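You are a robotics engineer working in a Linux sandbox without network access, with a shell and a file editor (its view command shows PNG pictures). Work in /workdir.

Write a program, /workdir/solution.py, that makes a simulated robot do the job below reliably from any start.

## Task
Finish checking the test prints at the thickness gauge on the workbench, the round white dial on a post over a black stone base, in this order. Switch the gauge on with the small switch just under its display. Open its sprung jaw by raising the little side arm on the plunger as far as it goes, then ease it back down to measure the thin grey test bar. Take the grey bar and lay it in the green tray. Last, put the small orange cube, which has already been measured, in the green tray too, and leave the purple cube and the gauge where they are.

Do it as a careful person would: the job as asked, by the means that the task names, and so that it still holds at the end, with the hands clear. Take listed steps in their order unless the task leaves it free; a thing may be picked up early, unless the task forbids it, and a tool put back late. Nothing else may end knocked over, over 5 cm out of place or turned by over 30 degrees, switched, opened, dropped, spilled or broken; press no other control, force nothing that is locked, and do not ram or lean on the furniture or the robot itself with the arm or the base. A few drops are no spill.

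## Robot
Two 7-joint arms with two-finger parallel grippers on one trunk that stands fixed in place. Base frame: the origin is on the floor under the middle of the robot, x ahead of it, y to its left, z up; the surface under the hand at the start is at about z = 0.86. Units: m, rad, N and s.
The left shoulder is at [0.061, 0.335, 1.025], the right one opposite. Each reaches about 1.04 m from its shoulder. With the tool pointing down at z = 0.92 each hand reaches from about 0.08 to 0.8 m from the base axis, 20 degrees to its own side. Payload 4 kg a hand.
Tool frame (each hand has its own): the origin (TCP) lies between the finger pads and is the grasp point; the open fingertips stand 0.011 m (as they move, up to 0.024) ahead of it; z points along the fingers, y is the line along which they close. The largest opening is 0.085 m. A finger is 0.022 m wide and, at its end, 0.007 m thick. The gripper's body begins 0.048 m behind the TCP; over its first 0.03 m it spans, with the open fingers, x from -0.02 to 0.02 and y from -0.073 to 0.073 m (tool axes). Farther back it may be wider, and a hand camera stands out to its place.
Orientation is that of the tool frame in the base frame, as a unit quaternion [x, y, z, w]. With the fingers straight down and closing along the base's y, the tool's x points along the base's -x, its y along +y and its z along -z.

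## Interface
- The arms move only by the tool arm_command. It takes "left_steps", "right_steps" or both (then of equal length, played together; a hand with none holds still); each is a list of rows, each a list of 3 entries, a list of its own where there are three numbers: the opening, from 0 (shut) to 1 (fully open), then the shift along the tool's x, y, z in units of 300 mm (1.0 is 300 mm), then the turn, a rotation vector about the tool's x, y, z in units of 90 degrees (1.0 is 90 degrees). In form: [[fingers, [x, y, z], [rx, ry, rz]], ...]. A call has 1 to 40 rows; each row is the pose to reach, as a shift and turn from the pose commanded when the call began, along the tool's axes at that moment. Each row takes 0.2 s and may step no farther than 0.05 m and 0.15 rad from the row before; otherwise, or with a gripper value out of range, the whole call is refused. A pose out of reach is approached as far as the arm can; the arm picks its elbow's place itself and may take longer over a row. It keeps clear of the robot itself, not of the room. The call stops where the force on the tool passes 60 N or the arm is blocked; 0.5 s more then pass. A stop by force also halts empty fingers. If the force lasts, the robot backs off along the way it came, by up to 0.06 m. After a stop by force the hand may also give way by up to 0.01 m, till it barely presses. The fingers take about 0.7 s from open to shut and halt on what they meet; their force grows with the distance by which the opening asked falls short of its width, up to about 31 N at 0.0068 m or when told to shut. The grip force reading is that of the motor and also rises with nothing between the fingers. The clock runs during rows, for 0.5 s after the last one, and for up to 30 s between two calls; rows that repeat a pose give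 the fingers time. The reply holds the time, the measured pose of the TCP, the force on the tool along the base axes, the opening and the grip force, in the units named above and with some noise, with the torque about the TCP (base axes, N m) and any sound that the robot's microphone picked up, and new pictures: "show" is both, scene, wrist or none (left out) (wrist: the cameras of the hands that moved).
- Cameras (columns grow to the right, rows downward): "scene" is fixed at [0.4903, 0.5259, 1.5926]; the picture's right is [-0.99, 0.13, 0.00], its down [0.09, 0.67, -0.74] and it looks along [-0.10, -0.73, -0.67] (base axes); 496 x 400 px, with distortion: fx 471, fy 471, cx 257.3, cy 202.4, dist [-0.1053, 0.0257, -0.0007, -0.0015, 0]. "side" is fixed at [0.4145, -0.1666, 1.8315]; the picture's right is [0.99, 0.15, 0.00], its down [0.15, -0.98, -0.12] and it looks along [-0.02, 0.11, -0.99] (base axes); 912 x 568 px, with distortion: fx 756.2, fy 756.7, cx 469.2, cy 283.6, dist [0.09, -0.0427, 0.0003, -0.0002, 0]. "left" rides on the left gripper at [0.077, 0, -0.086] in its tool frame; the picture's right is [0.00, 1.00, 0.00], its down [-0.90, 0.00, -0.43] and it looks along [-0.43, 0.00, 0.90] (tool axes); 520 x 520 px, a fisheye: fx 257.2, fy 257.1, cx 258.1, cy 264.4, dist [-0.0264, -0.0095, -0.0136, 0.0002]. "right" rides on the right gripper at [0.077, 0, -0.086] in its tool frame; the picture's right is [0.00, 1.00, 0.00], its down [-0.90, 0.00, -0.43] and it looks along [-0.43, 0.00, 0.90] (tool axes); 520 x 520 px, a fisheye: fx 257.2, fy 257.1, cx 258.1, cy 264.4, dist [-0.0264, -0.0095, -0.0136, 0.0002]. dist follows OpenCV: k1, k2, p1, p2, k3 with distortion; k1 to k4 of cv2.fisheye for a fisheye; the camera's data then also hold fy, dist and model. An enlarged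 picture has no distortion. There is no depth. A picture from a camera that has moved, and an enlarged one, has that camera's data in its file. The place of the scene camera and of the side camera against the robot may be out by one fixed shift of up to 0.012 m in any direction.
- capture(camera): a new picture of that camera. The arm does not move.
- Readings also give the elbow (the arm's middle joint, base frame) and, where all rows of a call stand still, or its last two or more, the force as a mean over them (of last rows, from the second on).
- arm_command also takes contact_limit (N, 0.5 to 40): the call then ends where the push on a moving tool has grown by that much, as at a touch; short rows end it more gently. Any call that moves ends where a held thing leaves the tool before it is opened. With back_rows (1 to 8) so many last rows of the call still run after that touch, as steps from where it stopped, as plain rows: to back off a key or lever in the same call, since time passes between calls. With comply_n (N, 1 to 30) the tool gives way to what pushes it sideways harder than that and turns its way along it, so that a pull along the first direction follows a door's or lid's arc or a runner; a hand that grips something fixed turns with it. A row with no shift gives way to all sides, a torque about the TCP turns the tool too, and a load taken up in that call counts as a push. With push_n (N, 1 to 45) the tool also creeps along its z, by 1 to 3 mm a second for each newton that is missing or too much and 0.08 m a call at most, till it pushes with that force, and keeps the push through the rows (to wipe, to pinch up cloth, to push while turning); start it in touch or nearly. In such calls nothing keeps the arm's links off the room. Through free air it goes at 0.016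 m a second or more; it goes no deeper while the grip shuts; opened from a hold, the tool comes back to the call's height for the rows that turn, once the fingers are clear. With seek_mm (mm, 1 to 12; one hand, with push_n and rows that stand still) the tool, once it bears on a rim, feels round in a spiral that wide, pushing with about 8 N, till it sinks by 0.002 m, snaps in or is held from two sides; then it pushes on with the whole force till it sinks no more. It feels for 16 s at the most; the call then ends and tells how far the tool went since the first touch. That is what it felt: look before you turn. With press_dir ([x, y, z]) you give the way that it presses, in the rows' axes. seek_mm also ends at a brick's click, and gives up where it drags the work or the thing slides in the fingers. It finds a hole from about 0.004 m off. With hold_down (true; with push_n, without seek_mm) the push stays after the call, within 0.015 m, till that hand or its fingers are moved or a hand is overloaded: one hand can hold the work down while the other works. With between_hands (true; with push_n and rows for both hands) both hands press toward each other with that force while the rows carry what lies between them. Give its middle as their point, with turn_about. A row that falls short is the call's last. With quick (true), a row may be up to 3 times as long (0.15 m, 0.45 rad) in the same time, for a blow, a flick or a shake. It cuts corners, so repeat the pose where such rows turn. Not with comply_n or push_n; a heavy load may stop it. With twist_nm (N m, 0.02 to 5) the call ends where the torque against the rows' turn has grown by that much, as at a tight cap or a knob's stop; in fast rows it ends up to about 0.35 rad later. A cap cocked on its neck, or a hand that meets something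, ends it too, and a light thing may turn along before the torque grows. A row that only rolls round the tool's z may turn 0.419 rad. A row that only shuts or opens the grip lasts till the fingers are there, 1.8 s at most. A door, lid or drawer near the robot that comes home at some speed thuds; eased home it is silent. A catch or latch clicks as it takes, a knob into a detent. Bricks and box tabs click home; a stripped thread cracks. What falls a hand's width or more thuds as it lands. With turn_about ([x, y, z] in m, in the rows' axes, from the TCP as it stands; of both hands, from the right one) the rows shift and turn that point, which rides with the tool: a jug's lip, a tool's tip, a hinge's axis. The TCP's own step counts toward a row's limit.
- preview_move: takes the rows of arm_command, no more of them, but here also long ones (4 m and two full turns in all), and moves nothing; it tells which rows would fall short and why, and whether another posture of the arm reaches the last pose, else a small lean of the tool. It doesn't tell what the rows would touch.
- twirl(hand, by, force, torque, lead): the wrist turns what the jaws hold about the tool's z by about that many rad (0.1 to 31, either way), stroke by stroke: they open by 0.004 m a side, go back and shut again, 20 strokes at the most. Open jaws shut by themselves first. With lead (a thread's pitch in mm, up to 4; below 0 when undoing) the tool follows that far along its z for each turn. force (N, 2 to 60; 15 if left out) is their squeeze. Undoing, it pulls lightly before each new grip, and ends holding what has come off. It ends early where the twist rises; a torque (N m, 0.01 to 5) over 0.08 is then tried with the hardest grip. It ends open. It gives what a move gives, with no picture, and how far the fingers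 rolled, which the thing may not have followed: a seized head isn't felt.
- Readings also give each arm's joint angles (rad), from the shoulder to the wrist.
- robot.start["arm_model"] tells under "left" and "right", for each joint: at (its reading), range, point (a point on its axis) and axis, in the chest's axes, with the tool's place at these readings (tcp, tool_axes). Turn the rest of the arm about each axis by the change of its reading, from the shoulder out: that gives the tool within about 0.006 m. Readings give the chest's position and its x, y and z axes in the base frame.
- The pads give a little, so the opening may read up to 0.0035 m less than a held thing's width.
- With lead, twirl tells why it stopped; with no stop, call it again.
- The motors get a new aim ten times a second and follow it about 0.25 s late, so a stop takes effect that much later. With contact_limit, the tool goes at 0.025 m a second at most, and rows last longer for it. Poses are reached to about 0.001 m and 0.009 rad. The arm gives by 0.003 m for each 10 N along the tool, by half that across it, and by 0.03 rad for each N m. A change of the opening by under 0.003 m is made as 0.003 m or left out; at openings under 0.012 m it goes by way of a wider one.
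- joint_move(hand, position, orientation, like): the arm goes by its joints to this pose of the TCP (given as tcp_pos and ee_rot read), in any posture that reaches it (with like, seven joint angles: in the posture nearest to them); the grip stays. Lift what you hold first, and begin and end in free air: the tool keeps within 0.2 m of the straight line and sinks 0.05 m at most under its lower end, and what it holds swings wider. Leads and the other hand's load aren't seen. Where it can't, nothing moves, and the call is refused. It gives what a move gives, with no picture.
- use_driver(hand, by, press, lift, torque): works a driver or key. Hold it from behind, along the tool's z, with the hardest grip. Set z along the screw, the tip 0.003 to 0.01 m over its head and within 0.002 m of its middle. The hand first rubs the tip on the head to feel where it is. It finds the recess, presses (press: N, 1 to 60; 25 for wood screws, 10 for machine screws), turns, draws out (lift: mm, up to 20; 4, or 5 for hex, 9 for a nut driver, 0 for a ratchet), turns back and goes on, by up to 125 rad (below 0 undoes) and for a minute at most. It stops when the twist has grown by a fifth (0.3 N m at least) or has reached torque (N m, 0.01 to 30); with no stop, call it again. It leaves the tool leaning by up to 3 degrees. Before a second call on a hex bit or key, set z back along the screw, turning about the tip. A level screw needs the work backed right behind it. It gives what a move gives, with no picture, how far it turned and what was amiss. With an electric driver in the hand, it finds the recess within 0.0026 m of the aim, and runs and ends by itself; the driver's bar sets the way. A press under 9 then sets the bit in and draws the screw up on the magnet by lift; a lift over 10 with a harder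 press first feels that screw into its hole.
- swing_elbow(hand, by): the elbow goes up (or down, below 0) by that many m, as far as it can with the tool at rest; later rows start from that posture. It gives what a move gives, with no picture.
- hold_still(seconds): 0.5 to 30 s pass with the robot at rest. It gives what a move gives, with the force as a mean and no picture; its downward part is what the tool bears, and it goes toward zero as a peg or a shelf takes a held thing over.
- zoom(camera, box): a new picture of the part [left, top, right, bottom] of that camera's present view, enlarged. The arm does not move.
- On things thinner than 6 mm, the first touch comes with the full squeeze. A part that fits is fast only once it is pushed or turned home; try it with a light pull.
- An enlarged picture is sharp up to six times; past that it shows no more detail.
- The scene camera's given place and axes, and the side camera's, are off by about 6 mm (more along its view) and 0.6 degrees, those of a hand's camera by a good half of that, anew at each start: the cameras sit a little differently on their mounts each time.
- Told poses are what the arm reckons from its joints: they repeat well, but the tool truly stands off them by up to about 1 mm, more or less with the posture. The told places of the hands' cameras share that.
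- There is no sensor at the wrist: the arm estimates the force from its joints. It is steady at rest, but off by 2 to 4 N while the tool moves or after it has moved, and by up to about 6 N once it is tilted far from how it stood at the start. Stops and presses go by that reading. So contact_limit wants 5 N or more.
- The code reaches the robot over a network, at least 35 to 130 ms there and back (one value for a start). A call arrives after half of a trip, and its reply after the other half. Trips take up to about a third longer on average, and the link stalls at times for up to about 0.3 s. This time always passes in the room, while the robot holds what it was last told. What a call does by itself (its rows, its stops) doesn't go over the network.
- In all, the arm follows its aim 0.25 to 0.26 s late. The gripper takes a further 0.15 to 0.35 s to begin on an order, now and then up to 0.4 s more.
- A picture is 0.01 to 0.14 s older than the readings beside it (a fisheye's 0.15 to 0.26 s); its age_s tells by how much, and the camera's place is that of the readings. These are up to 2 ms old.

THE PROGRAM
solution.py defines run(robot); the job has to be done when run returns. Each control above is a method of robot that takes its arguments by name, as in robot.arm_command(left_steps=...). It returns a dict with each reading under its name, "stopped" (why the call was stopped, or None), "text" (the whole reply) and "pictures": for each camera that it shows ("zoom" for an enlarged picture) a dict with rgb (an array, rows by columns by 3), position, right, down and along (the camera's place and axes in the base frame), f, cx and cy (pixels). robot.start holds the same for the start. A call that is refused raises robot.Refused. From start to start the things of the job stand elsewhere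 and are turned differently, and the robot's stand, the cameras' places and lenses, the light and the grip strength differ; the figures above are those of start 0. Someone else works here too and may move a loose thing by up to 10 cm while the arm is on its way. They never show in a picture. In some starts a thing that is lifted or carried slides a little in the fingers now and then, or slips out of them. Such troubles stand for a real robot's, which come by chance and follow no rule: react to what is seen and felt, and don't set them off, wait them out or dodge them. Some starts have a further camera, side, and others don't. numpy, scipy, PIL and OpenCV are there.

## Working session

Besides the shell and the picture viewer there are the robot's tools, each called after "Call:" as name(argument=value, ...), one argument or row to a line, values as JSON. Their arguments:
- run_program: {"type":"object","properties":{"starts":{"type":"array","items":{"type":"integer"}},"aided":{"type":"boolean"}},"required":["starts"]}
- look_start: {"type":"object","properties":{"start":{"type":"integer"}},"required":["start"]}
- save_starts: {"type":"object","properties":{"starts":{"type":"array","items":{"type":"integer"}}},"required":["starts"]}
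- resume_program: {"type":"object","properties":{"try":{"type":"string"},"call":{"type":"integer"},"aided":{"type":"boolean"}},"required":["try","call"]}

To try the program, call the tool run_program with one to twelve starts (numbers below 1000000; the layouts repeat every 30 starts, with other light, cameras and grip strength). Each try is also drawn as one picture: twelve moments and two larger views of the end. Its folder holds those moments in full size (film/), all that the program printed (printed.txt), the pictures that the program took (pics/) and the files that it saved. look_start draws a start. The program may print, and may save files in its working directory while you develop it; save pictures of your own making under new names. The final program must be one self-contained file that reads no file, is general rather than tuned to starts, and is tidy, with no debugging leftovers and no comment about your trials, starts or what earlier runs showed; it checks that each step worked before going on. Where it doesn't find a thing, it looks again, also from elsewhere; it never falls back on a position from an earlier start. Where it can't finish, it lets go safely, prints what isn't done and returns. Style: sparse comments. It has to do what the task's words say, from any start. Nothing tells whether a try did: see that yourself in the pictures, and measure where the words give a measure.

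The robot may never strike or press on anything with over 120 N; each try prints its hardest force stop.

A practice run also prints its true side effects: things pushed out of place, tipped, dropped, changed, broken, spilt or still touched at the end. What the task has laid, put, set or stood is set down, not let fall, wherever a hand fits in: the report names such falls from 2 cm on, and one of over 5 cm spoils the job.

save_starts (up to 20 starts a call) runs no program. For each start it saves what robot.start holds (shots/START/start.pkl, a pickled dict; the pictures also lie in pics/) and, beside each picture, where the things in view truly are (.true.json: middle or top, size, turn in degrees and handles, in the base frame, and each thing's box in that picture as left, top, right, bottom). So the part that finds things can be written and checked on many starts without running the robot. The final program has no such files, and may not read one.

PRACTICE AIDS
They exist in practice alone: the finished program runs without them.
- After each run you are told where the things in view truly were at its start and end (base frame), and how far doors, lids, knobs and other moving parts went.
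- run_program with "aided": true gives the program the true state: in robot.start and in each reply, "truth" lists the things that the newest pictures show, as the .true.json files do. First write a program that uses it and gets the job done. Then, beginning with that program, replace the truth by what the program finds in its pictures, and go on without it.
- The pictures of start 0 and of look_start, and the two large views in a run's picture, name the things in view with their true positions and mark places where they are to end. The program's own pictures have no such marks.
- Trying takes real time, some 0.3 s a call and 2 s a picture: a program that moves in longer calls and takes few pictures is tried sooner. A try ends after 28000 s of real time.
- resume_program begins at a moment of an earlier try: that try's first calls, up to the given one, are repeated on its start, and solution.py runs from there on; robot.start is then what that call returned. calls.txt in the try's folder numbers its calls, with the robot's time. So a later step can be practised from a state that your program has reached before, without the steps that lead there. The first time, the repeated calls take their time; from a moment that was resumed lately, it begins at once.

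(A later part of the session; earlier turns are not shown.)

View /tmp/m.png

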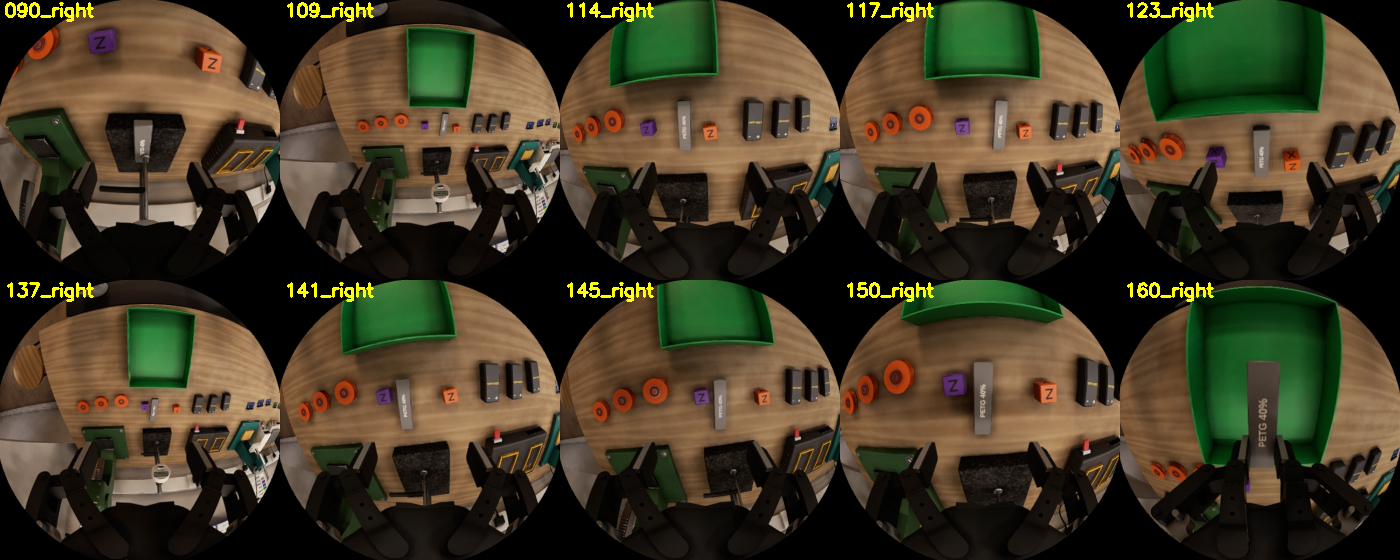

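View /workdir/runs/028_start748/film.png

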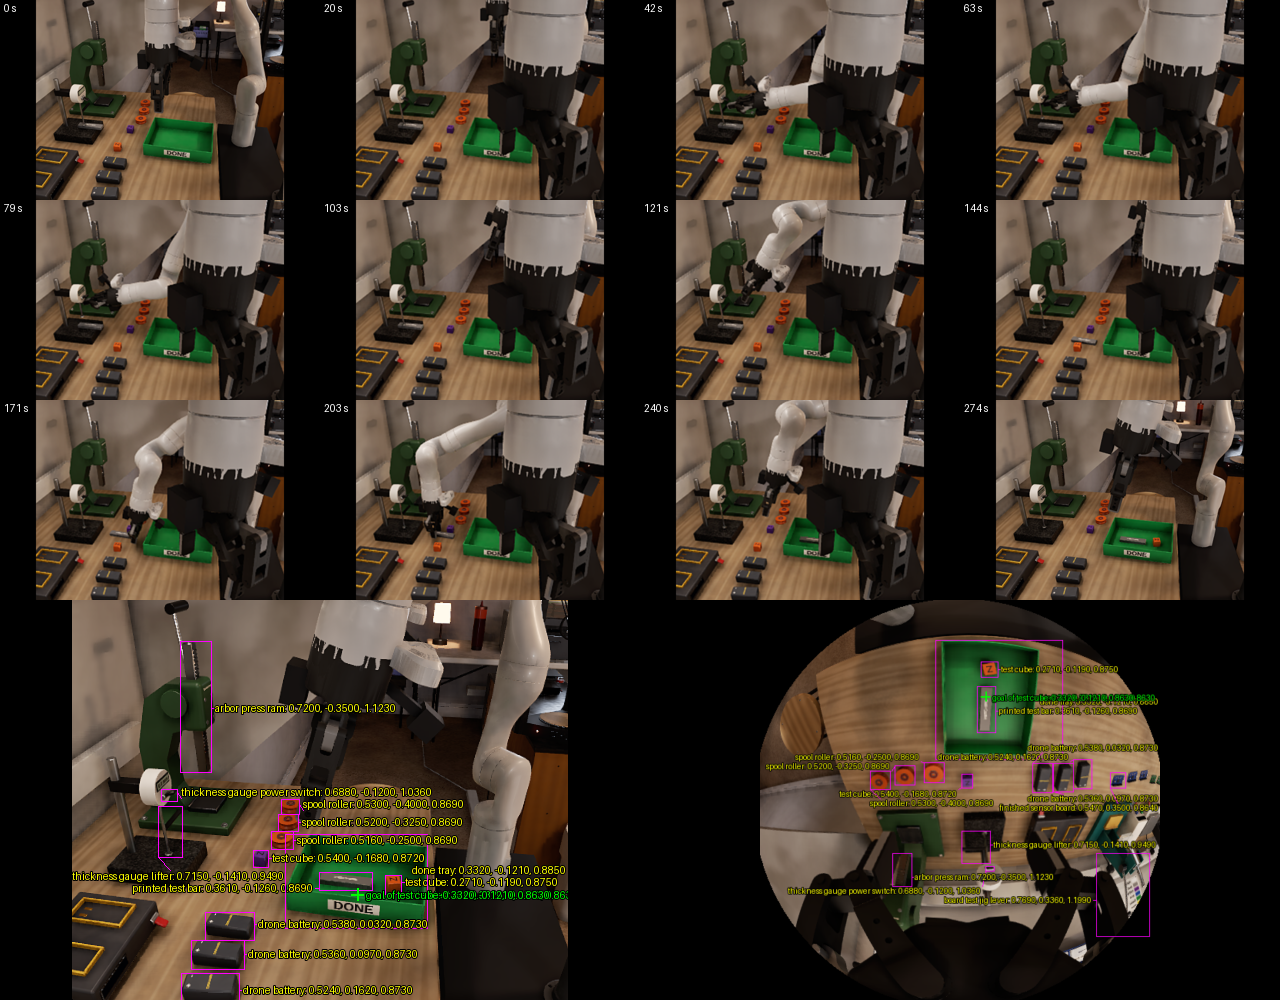

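Call:
run_program(
  starts=[782,815,848,881,914,947,980,1013,1046,1079],
)

```text
start 782: the program ran to its end; ended at 208 s after 128 calls; force stops 0; side effects: none; picture: runs/029_start782/film.png
truly, at the start (base frame, m): thickness gauge power switch middle [0.688, -0.07, 1.026], turned to -24.0 degrees (shut -24.0, open 24.0); thickness gauge lifter middle [0.715, -0.091, 0.96], slid to 0.0115 (shut 0.0, open 0.05); printed test bar middle [0.691, -0.075, 0.901], turned 180.0 degrees; done tray top [0.312, 0.064, 0.863], turned -80.0 degrees; test cube middle [0.591, 0.219, 0.872], turned -113.0 degrees; done tray middle [0.312, 0.064, 0.885], turned -80.0 degrees; drone battery middle [0.495, 0.13, 0.873], turned -90.0 degrees; drone battery middle [0.493, 0.195, 0.873], turned -88.0 degrees; test cube middle [0.497, -0.07, 0.872], turned -90.0 degrees; drone battery middle [0.481, 0.26, 0.873], turned -82.0 degrees; spool roller middle [0.516, -0.2, 0.869], turned -94.0 degrees; spool roller middle [0.519, -0.275, 0.869], turned -96.0 degrees; spool roller middle [0.53, -0.35, 0.869], turned -85.0 degrees; arbor press ram middle [0.72, -0.3, 1.123], slid to -0.0 (shut 0.0, open 0.07); drone battery charger power switch middle [0.653, 0.102, 0.883], turned to -24.0 degrees (shut -24.0, open 24.0); wire drawer middle [0.368, -0.18, 0.739], slid to 0.0 (shut 0.0, open 0.34)
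truly, at the end (base frame, m): thickness gauge power switch middle [0.688, -0.07, 1.036], turned to 24.0 degrees (shut -24.0, open 24.0); thickness gauge lifter middle [0.715, -0.091, 0.949], slid to -0.0 (shut 0.0, open 0.05); printed test bar middle [0.332, 0.035, 0.869], turned 176.0 degrees; done tray top [0.312, 0.064, 0.863], turned -80.0 degrees; test cube middle [0.303, 0.105, 0.875], turned -169.0 degrees; done tray middle [0.312, 0.064, 0.885], turned -80.0 degrees; drone battery middle [0.493, 0.195, 0.873], turned -88.0 degrees; drone battery middle [0.495, 0.13, 0.873], turned -90.0 degrees; drone battery middle [0.481, 0.26, 0.873], turned -82.0 degrees; spool roller middle [0.516, -0.2, 0.869], turned -94.0 degrees; test cube middle [0.497, -0.07, 0.872], turned -90.0 degrees; arbor press ram middle [0.72, -0.3, 1.123], slid to -0.0 (shut 0.0, open 0.07); spool roller middle [0.519, -0.275, 0.869], turned -96.0 degrees; spool roller middle [0.53, -0.35, 0.869], turned -85.0 degrees
truly, parts that move: thickness gauge power switch turns from -24 (shut) to 24 (open) degrees: -24 at the start, -24 to 24 on the way, 24 at the end; thickness gauge lifter slides from 0 (shut) to 50 (open) mm: 11.5 at the start, -0 to 50 on the way, -0 at the end; arbor press ram slides from 0 (shut) to 70 (open) mm: -0 at the start, -0 to -0 on the way, -0 at the end; drone battery charger power switch turns from -24 (shut) to 24 (open) degrees: -24 at the start, -24 to -24 on the way, -24 at the end; wire drawer slides from 0 (shut) to 340 (open) mm: 0 at the start, 0 to 0 on the way, 0 at the end; arbor press lever turns from 0 (shut) to 95 (open) degrees: -0 at the start, -0 to -0 on the way, -0 at the end; servos drawer slides from 0 (shut) to 340 (open) mm: 0 at the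 start, 0 to 0 on the way, 0 at the end; board test jig pin plate slides from 0 (shut) to 70 (open) mm: -0 at the start, -0 to -0 on the way, -0 at the end
Done: the gauge is on, the bar is measured, and bar and cube lie in the tray.

start 815: the program ran to its end; ended at 215 s after 130 calls; force stops 0; side effects: none; picture: runs/029_start815/film.png
truly, at the start (base frame, m): thickness gauge power switch middle [0.688, -0.12, 1.026], turned to -24.0 degrees (shut -24.0, open 24.0); thickness gauge lifter middle [0.715, -0.141, 0.96], slid to 0.0115 (shut 0.0, open 0.05); printed test bar middle [0.691, -0.125, 0.901], turned 180.0 degrees; done tray top [0.336, -0.072, 0.863], turned -17.0 degrees; test cube middle [0.591, -0.059, 0.872], turned -75.0 degrees; done tray middle [0.336, -0.072, 0.885], turned -17.0 degrees; drone battery middle [0.538, 0.117, 0.873], turned -90.0 degrees; drone battery middle [0.536, 0.182, 0.873], turned -88.0 degrees; drone battery middle [0.524, 0.247, 0.873], turned -82.0 degrees; test cube middle [0.54, -0.083, 0.872], turned -90.0 degrees; spool roller middle [0.516, -0.25, 0.869], turned -94.0 degrees; spool roller middle [0.519, -0.325, 0.869], turned -96.0 degrees; drone battery charger power switch middle [0.653, 0.052, 0.883], turned to -24.0 degrees (shut -24.0, open 24.0); arbor press ram middle [0.72, -0.35, 1.123], slid to -0.0 (shut 0.0, open 0.07); spool roller middle [0.53, -0.4, 0.869], turned -85.0 degrees; finished sensor board middle [0.547, 0.35, 0.864], turned -85.0 degrees
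truly, at the end (base frame, m): thickness gauge power switch middle [0.688, -0.12, 1.036], turned to 24.0 degrees (shut -24.0, open 24.0); thickness gauge lifter middle [0.715, -0.141, 0.949], slid to -0.0 (shut 0.0, open 0.05); printed test bar middle [0.362, -0.078, 0.869], turned 164.0 degrees; done tray top [0.336, -0.072, 0.863], turned -17.0 degrees; test cube middle [0.285, -0.072, 0.875], turned 103.0 degrees; done tray middle [0.336, -0.072, 0.885], turned -17.0 degrees; drone battery middle [0.536, 0.182, 0.873], turned -88.0 degrees; drone battery middle [0.524, 0.247, 0.873], turned -82.0 degrees; spool roller middle [0.516, -0.25, 0.869], turned -94.0 degrees; drone battery middle [0.538, 0.117, 0.873], turned -90.0 degrees; test cube middle [0.54, -0.083, 0.872], turned -90.0 degrees; arbor press ram middle [0.72, -0.35, 1.123], slid to -0.0 (shut 0.0, open 0.07); spool roller middle [0.519, -0.325, 0.869], turned -96.0 degrees; board test jig lever middle [0.769, 0.335, 1.199], turned to -0.0 degrees (shut 0.0, open 95.0); finished sensor board middle [0.547, 0.35, 0.864], turned -85.0 degrees; spool roller middle [0.53, -0.4, 0.869], turned -85.0 degrees
truly, parts that move: thickness gauge power switch turns from -24 (shut) to 24 (open) degrees: -24 at the start, -24 to 24 on the way, 24 at the end; thickness gauge lifter slides from 0 (shut) to 50 (open) mm: 11.5 at the start, -0 to 50 on the way, -0 at the end; drone battery charger power switch turns from -24 (shut) to 24 (open) degrees: -24 at the start, -24 to -24 on the way, -24 at the end; arbor press ram slides from 0 (shut) to 70 (open) mm: -0 at the start, -0 to -0 on the way, -0 at the end; board test jig lever turns from 0 (shut) to 95 (open) degrees: -0 at the start, -0 to -0 on the way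, -0 at the end; wire drawer slides from 0 (shut) to 340 (open) mm: 0 at the start, 0 to 0 on the way, 0 at the end; arbor press lever turns from 0 (shut) to 95 (open) degrees: -0 at the start, -0 to -0 on the way, -0 at the end; servos drawer slides from 0 (shut) to 340 (open) mm: 0 at the start, 0 to 0 on the way, 0 at the end
Done: the gauge is on, the bar is measured, and bar and cube lie in the tray.

start 848: the program ran to its end; ended at 200 s after 126 calls; force stops 0; side effects: none; picture: runs/029_start848/film.png
truly, at the start (base frame, m): thickness gauge power switch middle [0.688, -0.07, 1.026], turned to -24.0 degrees (shut -24.0, open 24.0); thickness gauge lifter middle [0.715, -0.091, 0.96], slid to 0.0115 (shut 0.0, open 0.05); printed test bar middle [0.691, -0.075, 0.901], turned 180.0 degrees; done tray top [0.29, -0.121, 0.863], turned 114.0 degrees; test cube middle [0.559, -0.077, 0.872], turned 6.0 degrees; drone battery middle [0.475, 0.13, 0.873], turned -90.0 degrees; spool roller middle [0.52, -0.275, 0.869], turned -96.0 degrees; spool roller middle [0.516, -0.2, 0.869], turned -94.0 degrees; done tray middle [0.29, -0.121, 0.885], turned 114.0 degrees; spool roller middle [0.53, -0.35, 0.869], turned -85.0 degrees; drone battery middle [0.473, 0.195, 0.873], turned -88.0 degrees; test cube middle [0.477, -0.07, 0.872], turned -90.0 degrees; arbor press ram middle [0.72, -0.3, 1.123], slid to -0.0 (shut 0.0, open 0.07); drone battery middle [0.461, 0.26, 0.873], turned -82.0 degrees; drone battery charger power switch middle [0.653, 0.102, 0.883], turned to -24.0 degrees (shut -24.0, open 24.0); arbor press lever middle [0.769, -0.374, 1.259], turned to -0.0 degrees (shut 0.0, open 95.0)
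truly, at the end (base frame, m): thickness gauge power switch middle [0.688, -0.07, 1.036], turned to 24.0 degrees (shut -24.0, open 24.0); thickness gauge lifter middle [0.715, -0.091, 0.949], slid to -0.0 (shut 0.0, open 0.05); printed test bar middle [0.299, -0.15, 0.869], turned 115.0 degrees; done tray top [0.29, -0.121, 0.863], turned 114.0 degrees; test cube middle [0.255, -0.088, 0.875], turned 39.0 degrees; done tray middle [0.29, -0.121, 0.885], turned 114.0 degrees; drone battery middle [0.473, 0.195, 0.873], turned -88.0 degrees; drone battery middle [0.475, 0.13, 0.873], turned -90.0 degrees; drone battery middle [0.461, 0.26, 0.873], turned -82.0 degrees; test cube middle [0.477, -0.07, 0.872], turned -90.0 degrees; spool roller middle [0.516, -0.2, 0.869], turned -94.0 degrees; arbor press ram middle [0.72, -0.3, 1.123], slid to -0.0 (shut 0.0, open 0.07); spool roller middle [0.52, -0.275, 0.869], turned -96.0 degrees; spool roller middle [0.53, -0.35, 0.869], turned -85.0 degrees
truly, parts that move: thickness gauge power switch turns from -24 (shut) to 24 (open) degrees: -24 at the start, -24 to 24 on the way, 24 at the end; thickness gauge lifter slides from 0 (shut) to 50 (open) mm: 11.5 at the start, -0 to 50 on the way, -0 at the end; arbor press ram slides from 0 (shut) to 70 (open) mm: -0 at the start, -0 to -0 on the way, -0 at the end; drone battery charger power switch turns from -24 (shut) to 24 (open) degrees: -24 at the start, -24 to -24 on the way, -24 at the end; arbor press lever turns from 0 (shut) to 95 (open) degrees: -0 at the start, -0 to -0 on the way, -0 at the end
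Done: the gauge is on, the bar is measured, and bar and cube lie in the tray.

start 881: the program ran to its end; ended at 223 s after 130 calls; force stops 0; side effects: none; picture: runs/029_start881/film.png
truly, at the start (base frame, m): thickness gauge power switch middle [0.688, -0.07, 1.026], turned to -24.0 degrees (shut -24.0, open 24.0); thickness gauge lifter middle [0.715, -0.091, 0.96], slid to 0.0115 (shut 0.0, open 0.05); printed test bar middle [0.691, -0.075, 0.901], turned 180.0 degrees; done tray top [0.276, 0.264, 0.863], turned 81.0 degrees; test cube middle [0.54, -0.068, 0.872], turned -9.0 degrees; drone battery middle [0.538, 0.191, 0.873], turned -90.0 degrees; drone battery middle [0.536, 0.256, 0.873], turned -88.0 degrees; spool roller middle [0.516, -0.2, 0.869], turned -94.0 degrees; done tray middle [0.276, 0.264, 0.885], turned 81.0 degrees; spool roller middle [0.52, -0.275, 0.869], turned -96.0 degrees; arbor press ram middle [0.72, -0.3, 1.123], slid to -0.0 (shut 0.0, open 0.07); drone battery middle [0.524, 0.321, 0.873], turned -82.0 degrees; spool roller middle [0.53, -0.35, 0.869], turned -85.0 degrees; test cube middle [0.54, -0.009, 0.872], turned -90.0 degrees; drone battery charger power switch middle [0.653, 0.102, 0.883], turned to -24.0 degrees (shut -24.0, open 24.0); finished sensor board middle [0.547, 0.4, 0.864], turned -85.0 degrees
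truly, at the end (base frame, m): thickness gauge power switch middle [0.688, -0.07, 1.036], turned to 24.0 degrees (shut -24.0, open 24.0); thickness gauge lifter middle [0.715, -0.091, 0.949], slid to -0.0 (shut 0.0, open 0.05); printed test bar middle [0.277, 0.288, 0.869], turned -98.0 degrees; done tray top [0.276, 0.264, 0.863], turned 81.0 degrees; test cube middle [0.279, 0.198, 0.875], turned -9.0 degrees; done tray middle [0.276, 0.264, 0.885], turned 81.0 degrees; spool roller middle [0.516, -0.2, 0.869], turned -94.0 degrees; drone battery middle [0.538, 0.191, 0.873], turned -90.0 degrees; arbor press ram middle [0.72, -0.3, 1.123], slid to -0.0 (shut 0.0, open 0.07); drone battery middle [0.536, 0.256, 0.873], turned -88.0 degrees; spool roller middle [0.52, -0.275, 0.869], turned -96.0 degrees; drone battery middle [0.524, 0.321, 0.873], turned -82.0 degrees; spool roller middle [0.53, -0.35, 0.869], turned -85.0 degrees; test cube middle [0.54, -0.009, 0.872], turned -90.0 degrees
truly, parts that move: thickness gauge power switch turns from -24 (shut) to 24 (open) degrees: -24 at the start, -24 to 24 on the way, 24 at the end; thickness gauge lifter slides from 0 (shut) to 50 (open) mm: 11.5 at the start, -0 to 50 on the way, -0 at the end; arbor press ram slides from 0 (shut) to 70 (open) mm: -0 at the start, -0 to -0 on the way, -0 at the end; drone battery charger power switch turns from -24 (shut) to 24 (open) degrees: -24 at the start, -24 to -24 on the way, -24 at the end; arbor press lever turns from 0 (shut) to 95 (open) degrees: -0 at the start, -0 to -0 on the way, -0 at the end; wire drawer slides from 0 (shut) to 340 (open) mm: 0 at the start, 0 to 0 on the way, 0 at the end; blue parts cabinet bottom row fourth drawer slides from 0 (shut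) to 100 (open) mm: -0 at the start, -0 to -0 on the way, -0 at the end; servos drawer slides from 0 (shut) to 340 (open) mm: 0 at the start, 0 to 0 on the way, 0 at the end
Done: the gauge is on, the bar is measured, and bar and cube lie in the tray.

start 914: the program ran to its end; ended at 252 s after 157 calls; force stops 0; side effects: none; picture: runs/029_start914/film.png
truly, at the start (base frame, m): thickness gauge power switch middle [0.688, -0.12, 1.026], turned to -24.0 degrees (shut -24.0, open 24.0); thickness gauge lifter middle [0.715, -0.141, 0.96], slid to 0.0115 (shut 0.0, open 0.05); printed test bar middle [0.691, -0.125, 0.901], turned 180.0 degrees; done tray top [0.299, -0.018, 0.863], turned 111.0 degrees; test cube middle [0.579, -0.201, 0.872], turned 66.0 degrees; spool roller middle [0.516, -0.25, 0.869], turned -94.0 degrees; spool roller middle [0.52, -0.325, 0.869], turned -96.0 degrees; drone battery middle [0.586, 0.08, 0.873], turned -90.0 degrees; arbor press ram middle [0.72, -0.35, 1.123], slid to -0.0 (shut 0.0, open 0.07); drone battery middle [0.584, 0.145, 0.873], turned -88.0 degrees; done tray middle [0.299, -0.018, 0.885], turned 111.0 degrees; spool roller middle [0.53, -0.4, 0.869], turned -85.0 degrees; drone battery charger power switch middle [0.653, 0.052, 0.883], turned to -24.0 degrees (shut -24.0, open 24.0); drone battery middle [0.572, 0.21, 0.873], turned -82.0 degrees; test cube middle [0.588, -0.12, 0.872], turned -90.0 degrees; board test jig lever middle [0.769, 0.336, 1.199], turned to -0.0 degrees (shut 0.0, open 95.0)
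truly, at the end (base frame, m): thickness gauge power switch middle [0.688, -0.12, 1.036], turned to 24.0 degrees (shut -24.0, open 24.0); thickness gauge lifter middle [0.715, -0.141, 0.949], slid to -0.0 (shut 0.0, open 0.05); printed test bar middle [0.29, 0.01, 0.869], turned -161.0 degrees; done tray top [0.299, -0.018, 0.863], turned 111.0 degrees; test cube middle [0.31, -0.047, 0.875], turned 109.0 degrees; done tray middle [0.299, -0.018, 0.885], turned 111.0 degrees; spool roller middle [0.516, -0.25, 0.869], turned -94.0 degrees; drone battery middle [0.572, 0.21, 0.873], turned -82.0 degrees; arbor press ram middle [0.72, -0.35, 1.123], slid to -0.0 (shut 0.0, open 0.07); spool roller middle [0.52, -0.325, 0.869], turned -96.0 degrees; drone battery middle [0.584, 0.145, 0.873], turned -88.0 degrees; test cube middle [0.588, -0.12, 0.872], turned -90.0 degrees; drone battery middle [0.586, 0.08, 0.873], turned -90.0 degrees; finished sensor board middle [0.547, 0.35, 0.864], turned -85.0 degrees; board test jig lever middle [0.769, 0.336, 1.199], turned to -0.0 degrees (shut 0.0, open 95.0); spool roller middle [0.53, -0.4, 0.869], turned -85.0 degrees
truly, parts that move: thickness gauge power switch turns from -24 (shut) to 24 (open) degrees: -24 at the start, -24 to 24 on the way, 24 at the end; thickness gauge lifter slides from 0 (shut) to 50 (open) mm: 11.5 at the start, -0 to 50 on the way, -0 at the end; arbor press ram slides from 0 (shut) to 70 (open) mm: -0 at the start, -0 to -0 on the way, -0 at the end; drone battery charger power switch turns from -24 (shut) to 24 (open) degrees: -24 at the start, -24 to -24 on the way, -24 at the end; board test jig lever turns from 0 (shut) to 95 (open) degrees: -0 at the start, -0 to -0 on the way, -0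 at the end; arbor press lever turns from 0 (shut) to 95 (open) degrees: -0 at the start, -0 to -0 on the way, -0 at the end; wire drawer slides from 0 (shut) to 340 (open) mm: 0 at the start, 0 to 0 on the way, 0 at the end; board test jig pin plate slides from 0 (shut) to 70 (open) mm: -0 at the start, -0 to -0 on the way, -0 at the end
grey bar: it slipped out of the fingers; trying again
Done: the gauge is on, the bar is measured, and bar and cube lie in the tray.

start 947: the program ran to its end; ended at 221 s after 133 calls; force stops 0; side effects: none; picture: runs/029_start947/film.png
truly, at the start (base frame, m): thickness gauge power switch middle [0.688, -0.02, 1.026], turned to -24.0 degrees (shut -24.0, open 24.0); thickness gauge lifter middle [0.715, -0.041, 0.96], slid to 0.0115 (shut 0.0, open 0.05); printed test bar middle [0.691, -0.025, 0.901], turned 180.0 degrees; done tray top [0.298, 0.345, 0.863], turned 19.0 degrees; test cube middle [0.498, 0.024, 0.872], turned 69.0 degrees; spool roller middle [0.516, -0.15, 0.869], turned -94.0 degrees; spool roller middle [0.519, -0.225, 0.869], turned -96.0 degrees; drone battery middle [0.538, 0.21, 0.873], turned -90.0 degrees; drone battery middle [0.536, 0.275, 0.873], turned -88.0 degrees; done tray middle [0.298, 0.345, 0.885], turned 19.0 degrees; drone battery middle [0.524, 0.34, 0.873], turned -82.0 degrees; spool roller middle [0.53, -0.3, 0.869], turned -85.0 degrees; arbor press ram middle [0.72, -0.25, 1.123], slid to -0.0 (shut 0.0, open 0.07); test cube middle [0.54, 0.01, 0.872], turned -90.0 degrees; drone battery charger power switch middle [0.653, 0.152, 0.883], turned to -24.0 degrees (shut -24.0, open 24.0); finished sensor board middle [0.547, 0.45, 0.864], turned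 -85.0 degrees
truly, at the end (base frame, m): thickness gauge power switch middle [0.688, -0.02, 1.036], turned to 24.0 degrees (shut -24.0, open 24.0); thickness gauge lifter middle [0.715, -0.041, 0.949], slid to -0.0 (shut 0.0, open 0.05); printed test bar middle [0.324, 0.354, 0.869], turned -71.0 degrees; done tray top [0.298, 0.345, 0.863], turned 19.0 degrees; test cube middle [0.364, 0.371, 0.875], turned 109.0 degrees; arbor press ram middle [0.72, -0.25, 1.123], slid to -0.0 (shut 0.0, open 0.07); spool roller middle [0.516, -0.15, 0.869], turned -94.0 degrees; spool roller middle [0.519, -0.225, 0.869], turned -96.0 degrees; done tray middle [0.298, 0.345, 0.885], turned 19.0 degrees; drone battery middle [0.538, 0.21, 0.873], turned -90.0 degrees; drone battery middle [0.536, 0.275, 0.873], turned -88.0 degrees; spool roller middle [0.53, -0.3, 0.869], turned -85.0 degrees; drone battery middle [0.524, 0.34, 0.873], turned -82.0 degrees; test cube middle [0.54, 0.01, 0.872], turned -90.0 degrees; arbor press lever middle [0.769, -0.325, 1.259], turned to -0.0 degrees (shut 0.0, open 95.0); drone battery charger power switch middle [0.653, 0.152, 0.883], turned to -24.0 degrees (shut -24.0, open 24.0)
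truly, parts that move: thickness gauge power switch turns from -24 (shut) to 24 (open) degrees: -24 at the start, -24 to 24 on the way, 24 at the end; thickness gauge lifter slides from 0 (shut) to 50 (open) mm: 11.5 at the start, -0 to 50 on the way, -0 at the end; arbor press ram slides from 0 (shut) to 70 (open) mm: -0 at the start, -0 to -0 on the way, -0 at the end; drone battery charger power switch turns from -24 (shut) to 24 (open) degrees: -24 at the start, -24 to -24 on the way, -24 at the end; arbor press lever turns from 0 (shut) to 95 (open) degrees: -0 at the start, -0 to -0 on the way, -0 at the end; board test jig pin plate slides from 0 (shut) to 70 (open) mm: -0 at the start, -0 to -0 on the way, -0 at the end; board test jig flash button slides from 0 (shut) to 3 (open) mm: -0 at the start, -0 to -0 on the way, -0 at the end; board test jig power switch turns from -24 (shut) to 24 (open) degrees: -24 at the start, -24 to -24 on the way, -24 at the end
Done: the gauge is on, the bar is measured, and bar and cube lie in the tray.

start 980: the program ran to its end; ended at 213 s after 129 calls; force stops 0; side effects: none; picture: runs/029_start980/film.png
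truly, at the start (base frame, m): thickness gauge power switch middle [0.688, -0.07, 1.026], turned to -24.0 degrees (shut -24.0, open 24.0); thickness gauge lifter middle [0.715, -0.091, 0.96], slid to 0.0115 (shut 0.0, open 0.05); printed test bar middle [0.691, -0.075, 0.901], turned 180.0 degrees; done tray top [0.322, 0.16, 0.863], turned -121.0 degrees; test cube middle [0.447, -0.237, 0.872], turned 128.0 degrees; done tray middle [0.322, 0.16, 0.885], turned -121.0 degrees; drone battery middle [0.538, 0.093, 0.873], turned -90.0 degrees; drone battery middle [0.536, 0.158, 0.873], turned -88.0 degrees; spool roller middle [0.516, -0.2, 0.869], turned -94.0 degrees; test cube middle [0.54, -0.107, 0.872], turned -90.0 degrees; drone battery middle [0.524, 0.223, 0.873], turned -82.0 degrees; spool roller middle [0.519, -0.275, 0.869], turned -96.0 degrees; spool roller middle [0.53, -0.35, 0.869], turned -85.0 degrees; arbor press ram middle [0.72, -0.3, 1.123], slid to -0.0 (shut 0.0, open 0.07); drone battery charger power switch middle [0.653, 0.102, 0.883], turned to -24.0 degrees (shut -24.0, open 24.0)
truly, at the end (base frame, m): thickness gauge power switch middle [0.688, -0.07, 1.036], turned to 24.0 degrees (shut -24.0, open 24.0); thickness gauge lifter middle [0.715, -0.091, 0.949], slid to -0.0 (shut 0.0, open 0.05); printed test bar middle [0.336, 0.183, 0.869], turned -121.0 degrees; done tray top [0.322, 0.16, 0.863], turned -121.0 degrees; test cube middle [0.288, 0.108, 0.875], turned -152.0 degrees; done tray middle [0.322, 0.16, 0.885], turned -121.0 degrees; spool roller middle [0.516, -0.2, 0.869], turned -94.0 degrees; drone battery middle [0.524, 0.223, 0.873], turned -82.0 degrees; drone battery middle [0.536, 0.158, 0.873], turned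 -88.0 degrees; arbor press ram middle [0.72, -0.3, 1.123], slid to -0.0 (shut 0.0, open 0.07); spool roller middle [0.519, -0.275, 0.869], turned -96.0 degrees; test cube middle [0.54, -0.107, 0.872], turned -90.0 degrees; drone battery middle [0.538, 0.093, 0.873], turned -90.0 degrees; spool roller middle [0.53, -0.35, 0.869], turned -85.0 degrees
truly, parts that move: thickness gauge power switch turns from -24 (shut) to 24 (open) degrees: -24 at the start, -24 to 24 on the way, 24 at the end; thickness gauge lifter slides from 0 (shut) to 50 (open) mm: 11.5 at the start, -0 to 50 on the way, -0 at the end; arbor press ram slides from 0 (shut) to 70 (open) mm: -0 at the start, -0 to -0 on the way, -0 at the end; drone battery charger power switch turns from -24 (shut) to 24 (open) degrees: -24 at the start, -24 to -24 on the way, -24 at the end; arbor press lever turns from 0 (shut) to 95 (open) degrees: -0 at the start, -0 to -0 on the way, -0 at the end
Done: the gauge is on, the bar is measured, and bar and cube lie in the tray.

start 1013: the program ran to its end; ended at 204 s after 128 calls; force stops 0; side effects: none; picture: runs/029_start1013/film.png
truly, at the start (base frame, m): thickness gauge power switch middle [0.688, -0.12, 1.026], turned to -24.0 degrees (shut -24.0, open 24.0); thickness gauge lifter middle [0.715, -0.141, 0.96], slid to 0.0115 (shut 0.0, open 0.05); printed test bar middle [0.691, -0.125, 0.901], turned 180.0 degrees; done tray top [0.307, -0.069, 0.863], turned -103.0 degrees; test cube middle [0.458, -0.188, 0.872], turned -60.0 degrees; done tray middle [0.307, -0.069, 0.885], turned -103.0 degrees; drone battery middle [0.611, 0.08, 0.873], turned -90.0 degrees; drone battery middle [0.61, 0.145, 0.873],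 turned -88.0 degrees; drone battery middle [0.598, 0.21, 0.873], turned -82.0 degrees; drone battery charger power switch middle [0.653, 0.052, 0.883], turned to -24.0 degrees (shut -24.0, open 24.0); spool roller middle [0.516, -0.25, 0.869], turned -94.0 degrees; spool roller middle [0.519, -0.325, 0.869], turned -96.0 degrees; test cube middle [0.614, -0.12, 0.872], turned -90.0 degrees; arbor press ram middle [0.72, -0.35, 1.123], slid to -0.0 (shut 0.0, open 0.07); finished sensor board middle [0.547, 0.35, 0.864], turned -85.0 degrees; spool roller middle [0.53, -0.4, 0.869], turned -85.0 degrees
truly, at the end (base frame, m): thickness gauge power switch middle [0.688, -0.12, 1.036], turned to 24.0 degrees (shut -24.0, open 24.0); thickness gauge lifter middle [0.715, -0.141, 0.949], slid to -0.0 (shut 0.0, open 0.05); printed test bar middle [0.324, -0.043, 0.869], turned 166.0 degrees; done tray top [0.307, -0.069, 0.863], turned -103.0 degrees; test cube middle [0.294, -0.111, 0.875], turned 1.0 degrees; done tray middle [0.307, -0.069, 0.885], turned -103.0 degrees; spool roller middle [0.516, -0.25, 0.869], turned -94.0 degrees; arbor press ram middle [0.72, -0.35, 1.123], slid to -0.0 (shut 0.0, open 0.07); spool roller middle [0.519, -0.325, 0.869], turned -96.0 degrees; drone battery middle [0.598, 0.21, 0.873], turned -82.0 degrees; drone battery middle [0.61, 0.145, 0.873], turned -88.0 degrees; test cube middle [0.614, -0.12, 0.872], turned -90.0 degrees; board test jig lever middle [0.769, 0.335, 1.199], turned to -0.0 degrees (shut 0.0, open 95.0); finished sensor board middle [0.547, 0.35, 0.864], turned -85.0 degrees; drone battery middle [0.611, 0.08, 0.873], turned -90.0 degrees; spool roller middle [0.53, -0.4, 0.869], turned -85.0 degrees
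truly, parts that move: thickness gauge power switch turns from -24 (shut) to 24 (open) degrees: -24 at the start, -24 to 24 on the way, 24 at the end; thickness gauge lifter slides from 0 (shut) to 50 (open) mm: 11.5 at the start, -0 to 50 on the way, -0 at the end; drone battery charger power switch turns from -24 (shut) to 24 (open) degrees: -24 at the start, -24 to -24 on the way, -24 at the end; arbor press ram slides from 0 (shut) to 70 (open) mm: -0 at the start, -0 to -0 on the way, -0 at the end; board test jig lever turns from 0 (shut) to 95 (open) degrees: -0 at the start, -0 to -0 on the way, -0 at the end; board test jig pin plate slides from 0 (shut) to 70 (open) mm: -0 at the start, -0 to -0 on the way, -0 at the end; wire drawer slides from 0 (shut) to 340 (open) mm: 0 at the start, 0 to 0 on the way, 0 at the end; arbor press lever turns from 0 (shut) to 95 (open) degrees: -0 at the start, -0 to -0 on the way, -0 at the end
Done: the gauge is on, the bar is measured, and bar and cube lie in the tray.

start 1046: the program ran to its end; ended at 214 s after 128 calls; force stops 0; side effects: none; picture: runs/029_start1046/film.png
truly, at the start (base frame, m): thickness gauge power switch middle [0.688, -0.02, 1.026], turned to -24.0 degrees (shut -24.0, open 24.0); thickness gauge lifter middle [0.715, -0.041, 0.96], slid to 0.0115 (shut 0.0, open 0.05); printed test bar middle [0.691, -0.025, 0.901], turned 180.0 degrees; done tray top [0.315, 0.026, 0.863], turned 92.0 degrees; test cube middle [0.577, 0.208, 0.872], turned 78.0 degrees; done tray middle [0.315, 0.026, 0.885], turned 92.0 degrees; spool roller middle [0.516, -0.15, 0.869], turned -94.0 degrees; spool roller middle [0.519, -0.225, 0.869], turned -96.0 degrees; test cube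 middle [0.494, -0.02, 0.872], turned -90.0 degrees; drone battery middle [0.491, 0.18, 0.873], turned -90.0 degrees; drone battery middle [0.49, 0.245, 0.873], turned -88.0 degrees; spool roller middle [0.53, -0.3, 0.869], turned -85.0 degrees; drone battery middle [0.478, 0.31, 0.873], turned -82.0 degrees; arbor press ram middle [0.72, -0.25, 1.123], slid to -0.0 (shut 0.0, open 0.07); drone battery charger power switch middle [0.653, 0.152, 0.883], turned to -24.0 degrees (shut -24.0, open 24.0)
truly, at the end (base frame, m): thickness gauge power switch middle [0.688, -0.02, 1.036], turned to 24.0 degrees (shut -24.0, open 24.0); thickness gauge lifter middle [0.715, -0.041, 0.949], slid to -0.0 (shut 0.0, open 0.05); printed test bar middle [0.329, -0.004, 0.869], turned 166.0 degrees; done tray top [0.315, 0.026, 0.863], turned 92.0 degrees; test cube middle [0.312, 0.055, 0.875], turned 62.0 degrees; drone battery middle [0.491, 0.18, 0.873], turned -90.0 degrees; drone battery middle [0.49, 0.245, 0.873], turned -88.0 degrees; arbor press ram middle [0.72, -0.25, 1.123], slid to -0.0 (shut 0.0, open 0.07); done tray middle [0.315, 0.026, 0.885], turned 92.0 degrees; spool roller middle [0.516, -0.15, 0.869], turned -94.0 degrees; spool roller middle [0.519, -0.225, 0.869], turned -96.0 degrees; drone battery middle [0.478, 0.31, 0.873], turned -82.0 degrees; test cube middle [0.494, -0.02, 0.872], turned -90.0 degrees; spool roller middle [0.53, -0.3, 0.869], turned -85.0 degrees; arbor press lever middle [0.769, -0.325, 1.259], turned to -0.0 degrees (shut 0.0, open 95.0); drone battery charger power switch middle [0.653, 0.152, 0.883], turned to -24.0 degrees (shut -24.0, open 24.0)
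truly, parts that move: thickness gauge power switch turns from -24 (shut) to 24 (open) degrees: -24 at the start, -24 to 24 on the way, 24 at the end; thickness gauge lifter slides from 0 (shut) to 50 (open) mm: 11.5 at the start, -0 to 50 on the way, -0 at the end; arbor press ram slides from 0 (shut) to 70 (open) mm: -0 at the start, -0 to -0 on the way, -0 at the end; drone battery charger power switch turns from -24 (shut) to 24 (open) degrees: -24 at the start, -24 to -24 on the way, -24 at the end; arbor press lever turns from 0 (shut) to 95 (open) degrees: -0 at the start, -0 to -0 on the way, -0 at the end; wire drawer slides from 0 (shut) to 340 (open) mm: 0 at the start, 0 to 0 on the way, 0 at the end; servos drawer slides from 0 (shut) to 340 (open) mm: 0 at the start, 0 to 0 on the way, 0 at the end; board test jig pin plate slides from 0 (shut) to 70 (open) mm: -0 at the start, -0 to -0 on the way, -0 at the end
Done: the gauge is on, the bar is measured, and bar and cube lie in the tray.

start 1079: the program ran to its end; ended at 210 s after 128 calls; force stops 0; side effects: none; picture: runs/029_start1079/film.png
truly, at the start (base frame, m): thickness gauge power switch middle [0.738, -0.02, 1.026], turned to -24.0 degrees (shut -24.0, open 24.0); thickness gauge lifter middle [0.765, -0.041, 0.96], slid to 0.0115 (shut 0.0, open 0.05); printed test bar middle [0.741, -0.025, 0.901], turned 180.0 degrees; done tray top [0.353, 0.037, 0.863], turned -4.0 degrees; test cube middle [0.496, -0.127, 0.872], turned -10.0 degrees; done tray middle [0.353, 0.037, 0.885], turned -4.0 degrees; spool roller middle [0.566, -0.15, 0.869], turned -94.0 degrees; spool roller middle [0.57, -0.225, 0.869], turned -96.0 degrees; spool roller middle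 [0.58, -0.3, 0.869], turned -85.0 degrees; arbor press ram middle [0.77, -0.25, 1.123], slid to -0.0 (shut 0.0, open 0.07)
truly, at the end (base frame, m): thickness gauge power switch middle [0.738, -0.02, 1.036], turned to 24.0 degrees (shut -24.0, open 24.0); thickness gauge lifter middle [0.765, -0.041, 0.949], slid to -0.0 (shut 0.0, open 0.05); printed test bar middle [0.382, 0.034, 0.869], turned 176.0 degrees; done tray top [0.353, 0.037, 0.863], turned -4.0 degrees; test cube middle [0.308, 0.025, 0.875], turned 11.0 degrees; done tray middle [0.353, 0.037, 0.885], turned -4.0 degrees; spool roller middle [0.566, -0.15, 0.869], turned -94.0 degrees; spool roller middle [0.57, -0.225, 0.869], turned -96.0 degrees; arbor press ram middle [0.77, -0.25, 1.123], slid to -0.0 (shut 0.0, open 0.07); spool roller middle [0.58, -0.3, 0.869], turned -85.0 degrees
truly, parts that move: thickness gauge power switch turns from -24 (shut) to 24 (open) degrees: -24 at the start, -24 to 24 on the way, 24 at the end; thickness gauge lifter slides from 0 (shut) to 50 (open) mm: 11.5 at the start, -0 to 50 on the way, -0 at the end; arbor press ram slides from 0 (shut) to 70 (open) mm: -0 at the start, -0 to -0 on the way, -0 at the end; drone battery charger power switch turns from -24 (shut) to 24 (open) degrees: -24 at the start, -24 to -24 on the way, -24 at the end; arbor press lever turns from 0 (shut) to 95 (open) degrees: -0 at the start, -0 to -0 on the way, -0 at the end; wire drawer slides from 0 (shut) to 340 (open) mm: 0 at the start, 0 to 0 on the way, 0 at the end; servos drawer slides from 0 (shut) to 340 (open) mm: 0 at the start, 0 to 0 on the way, 0 at the end
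Done: the gauge is on, the bar is measured, and bar and cube lie in the tray.
```

```bash
cd /workdir && cmp solution.py runs/029_start914/solution.py && echo unchanged; grep -c "trying again" runs/02[89]_*/printed.txt | grep -v ":0"; python3 - <<'E'
import glob,cv2,numpy as np
ims=[]
for d in sorted(glob.glob('runs/029_*'),key=lambda d:int(d.split('start')[1])):
    im=cv2.imread(d+'/film.png')[400:600,996:1244]; im=cv2.resize(im,(310,250)); cv2.putText(im,d.split('start')[1],(4,18),0,0.6,(0,255,255),2); ims.append(im)
cv2.imwrite('/tmp/m.png',np.vstack([np.hstack(ims[i:i+5]) for i in (0,5)]))
E
```

```text
unchanged
runs/028_start748/printed.txt:2
runs/029_start914/printed.txt:1
```

View /tmp/m.png

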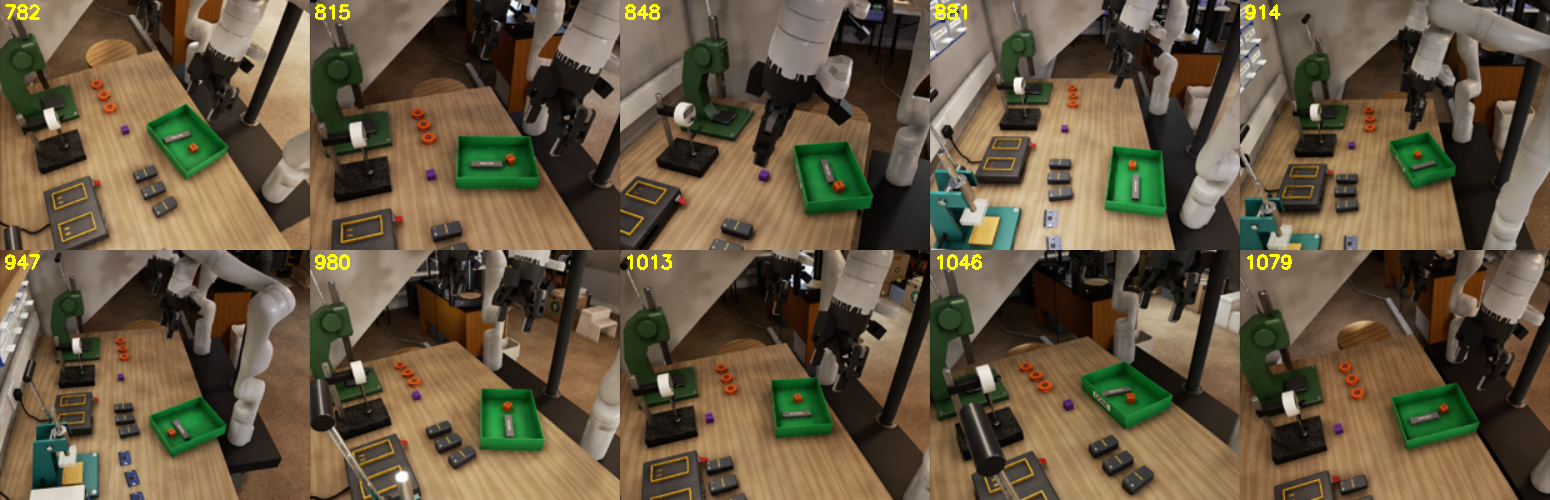

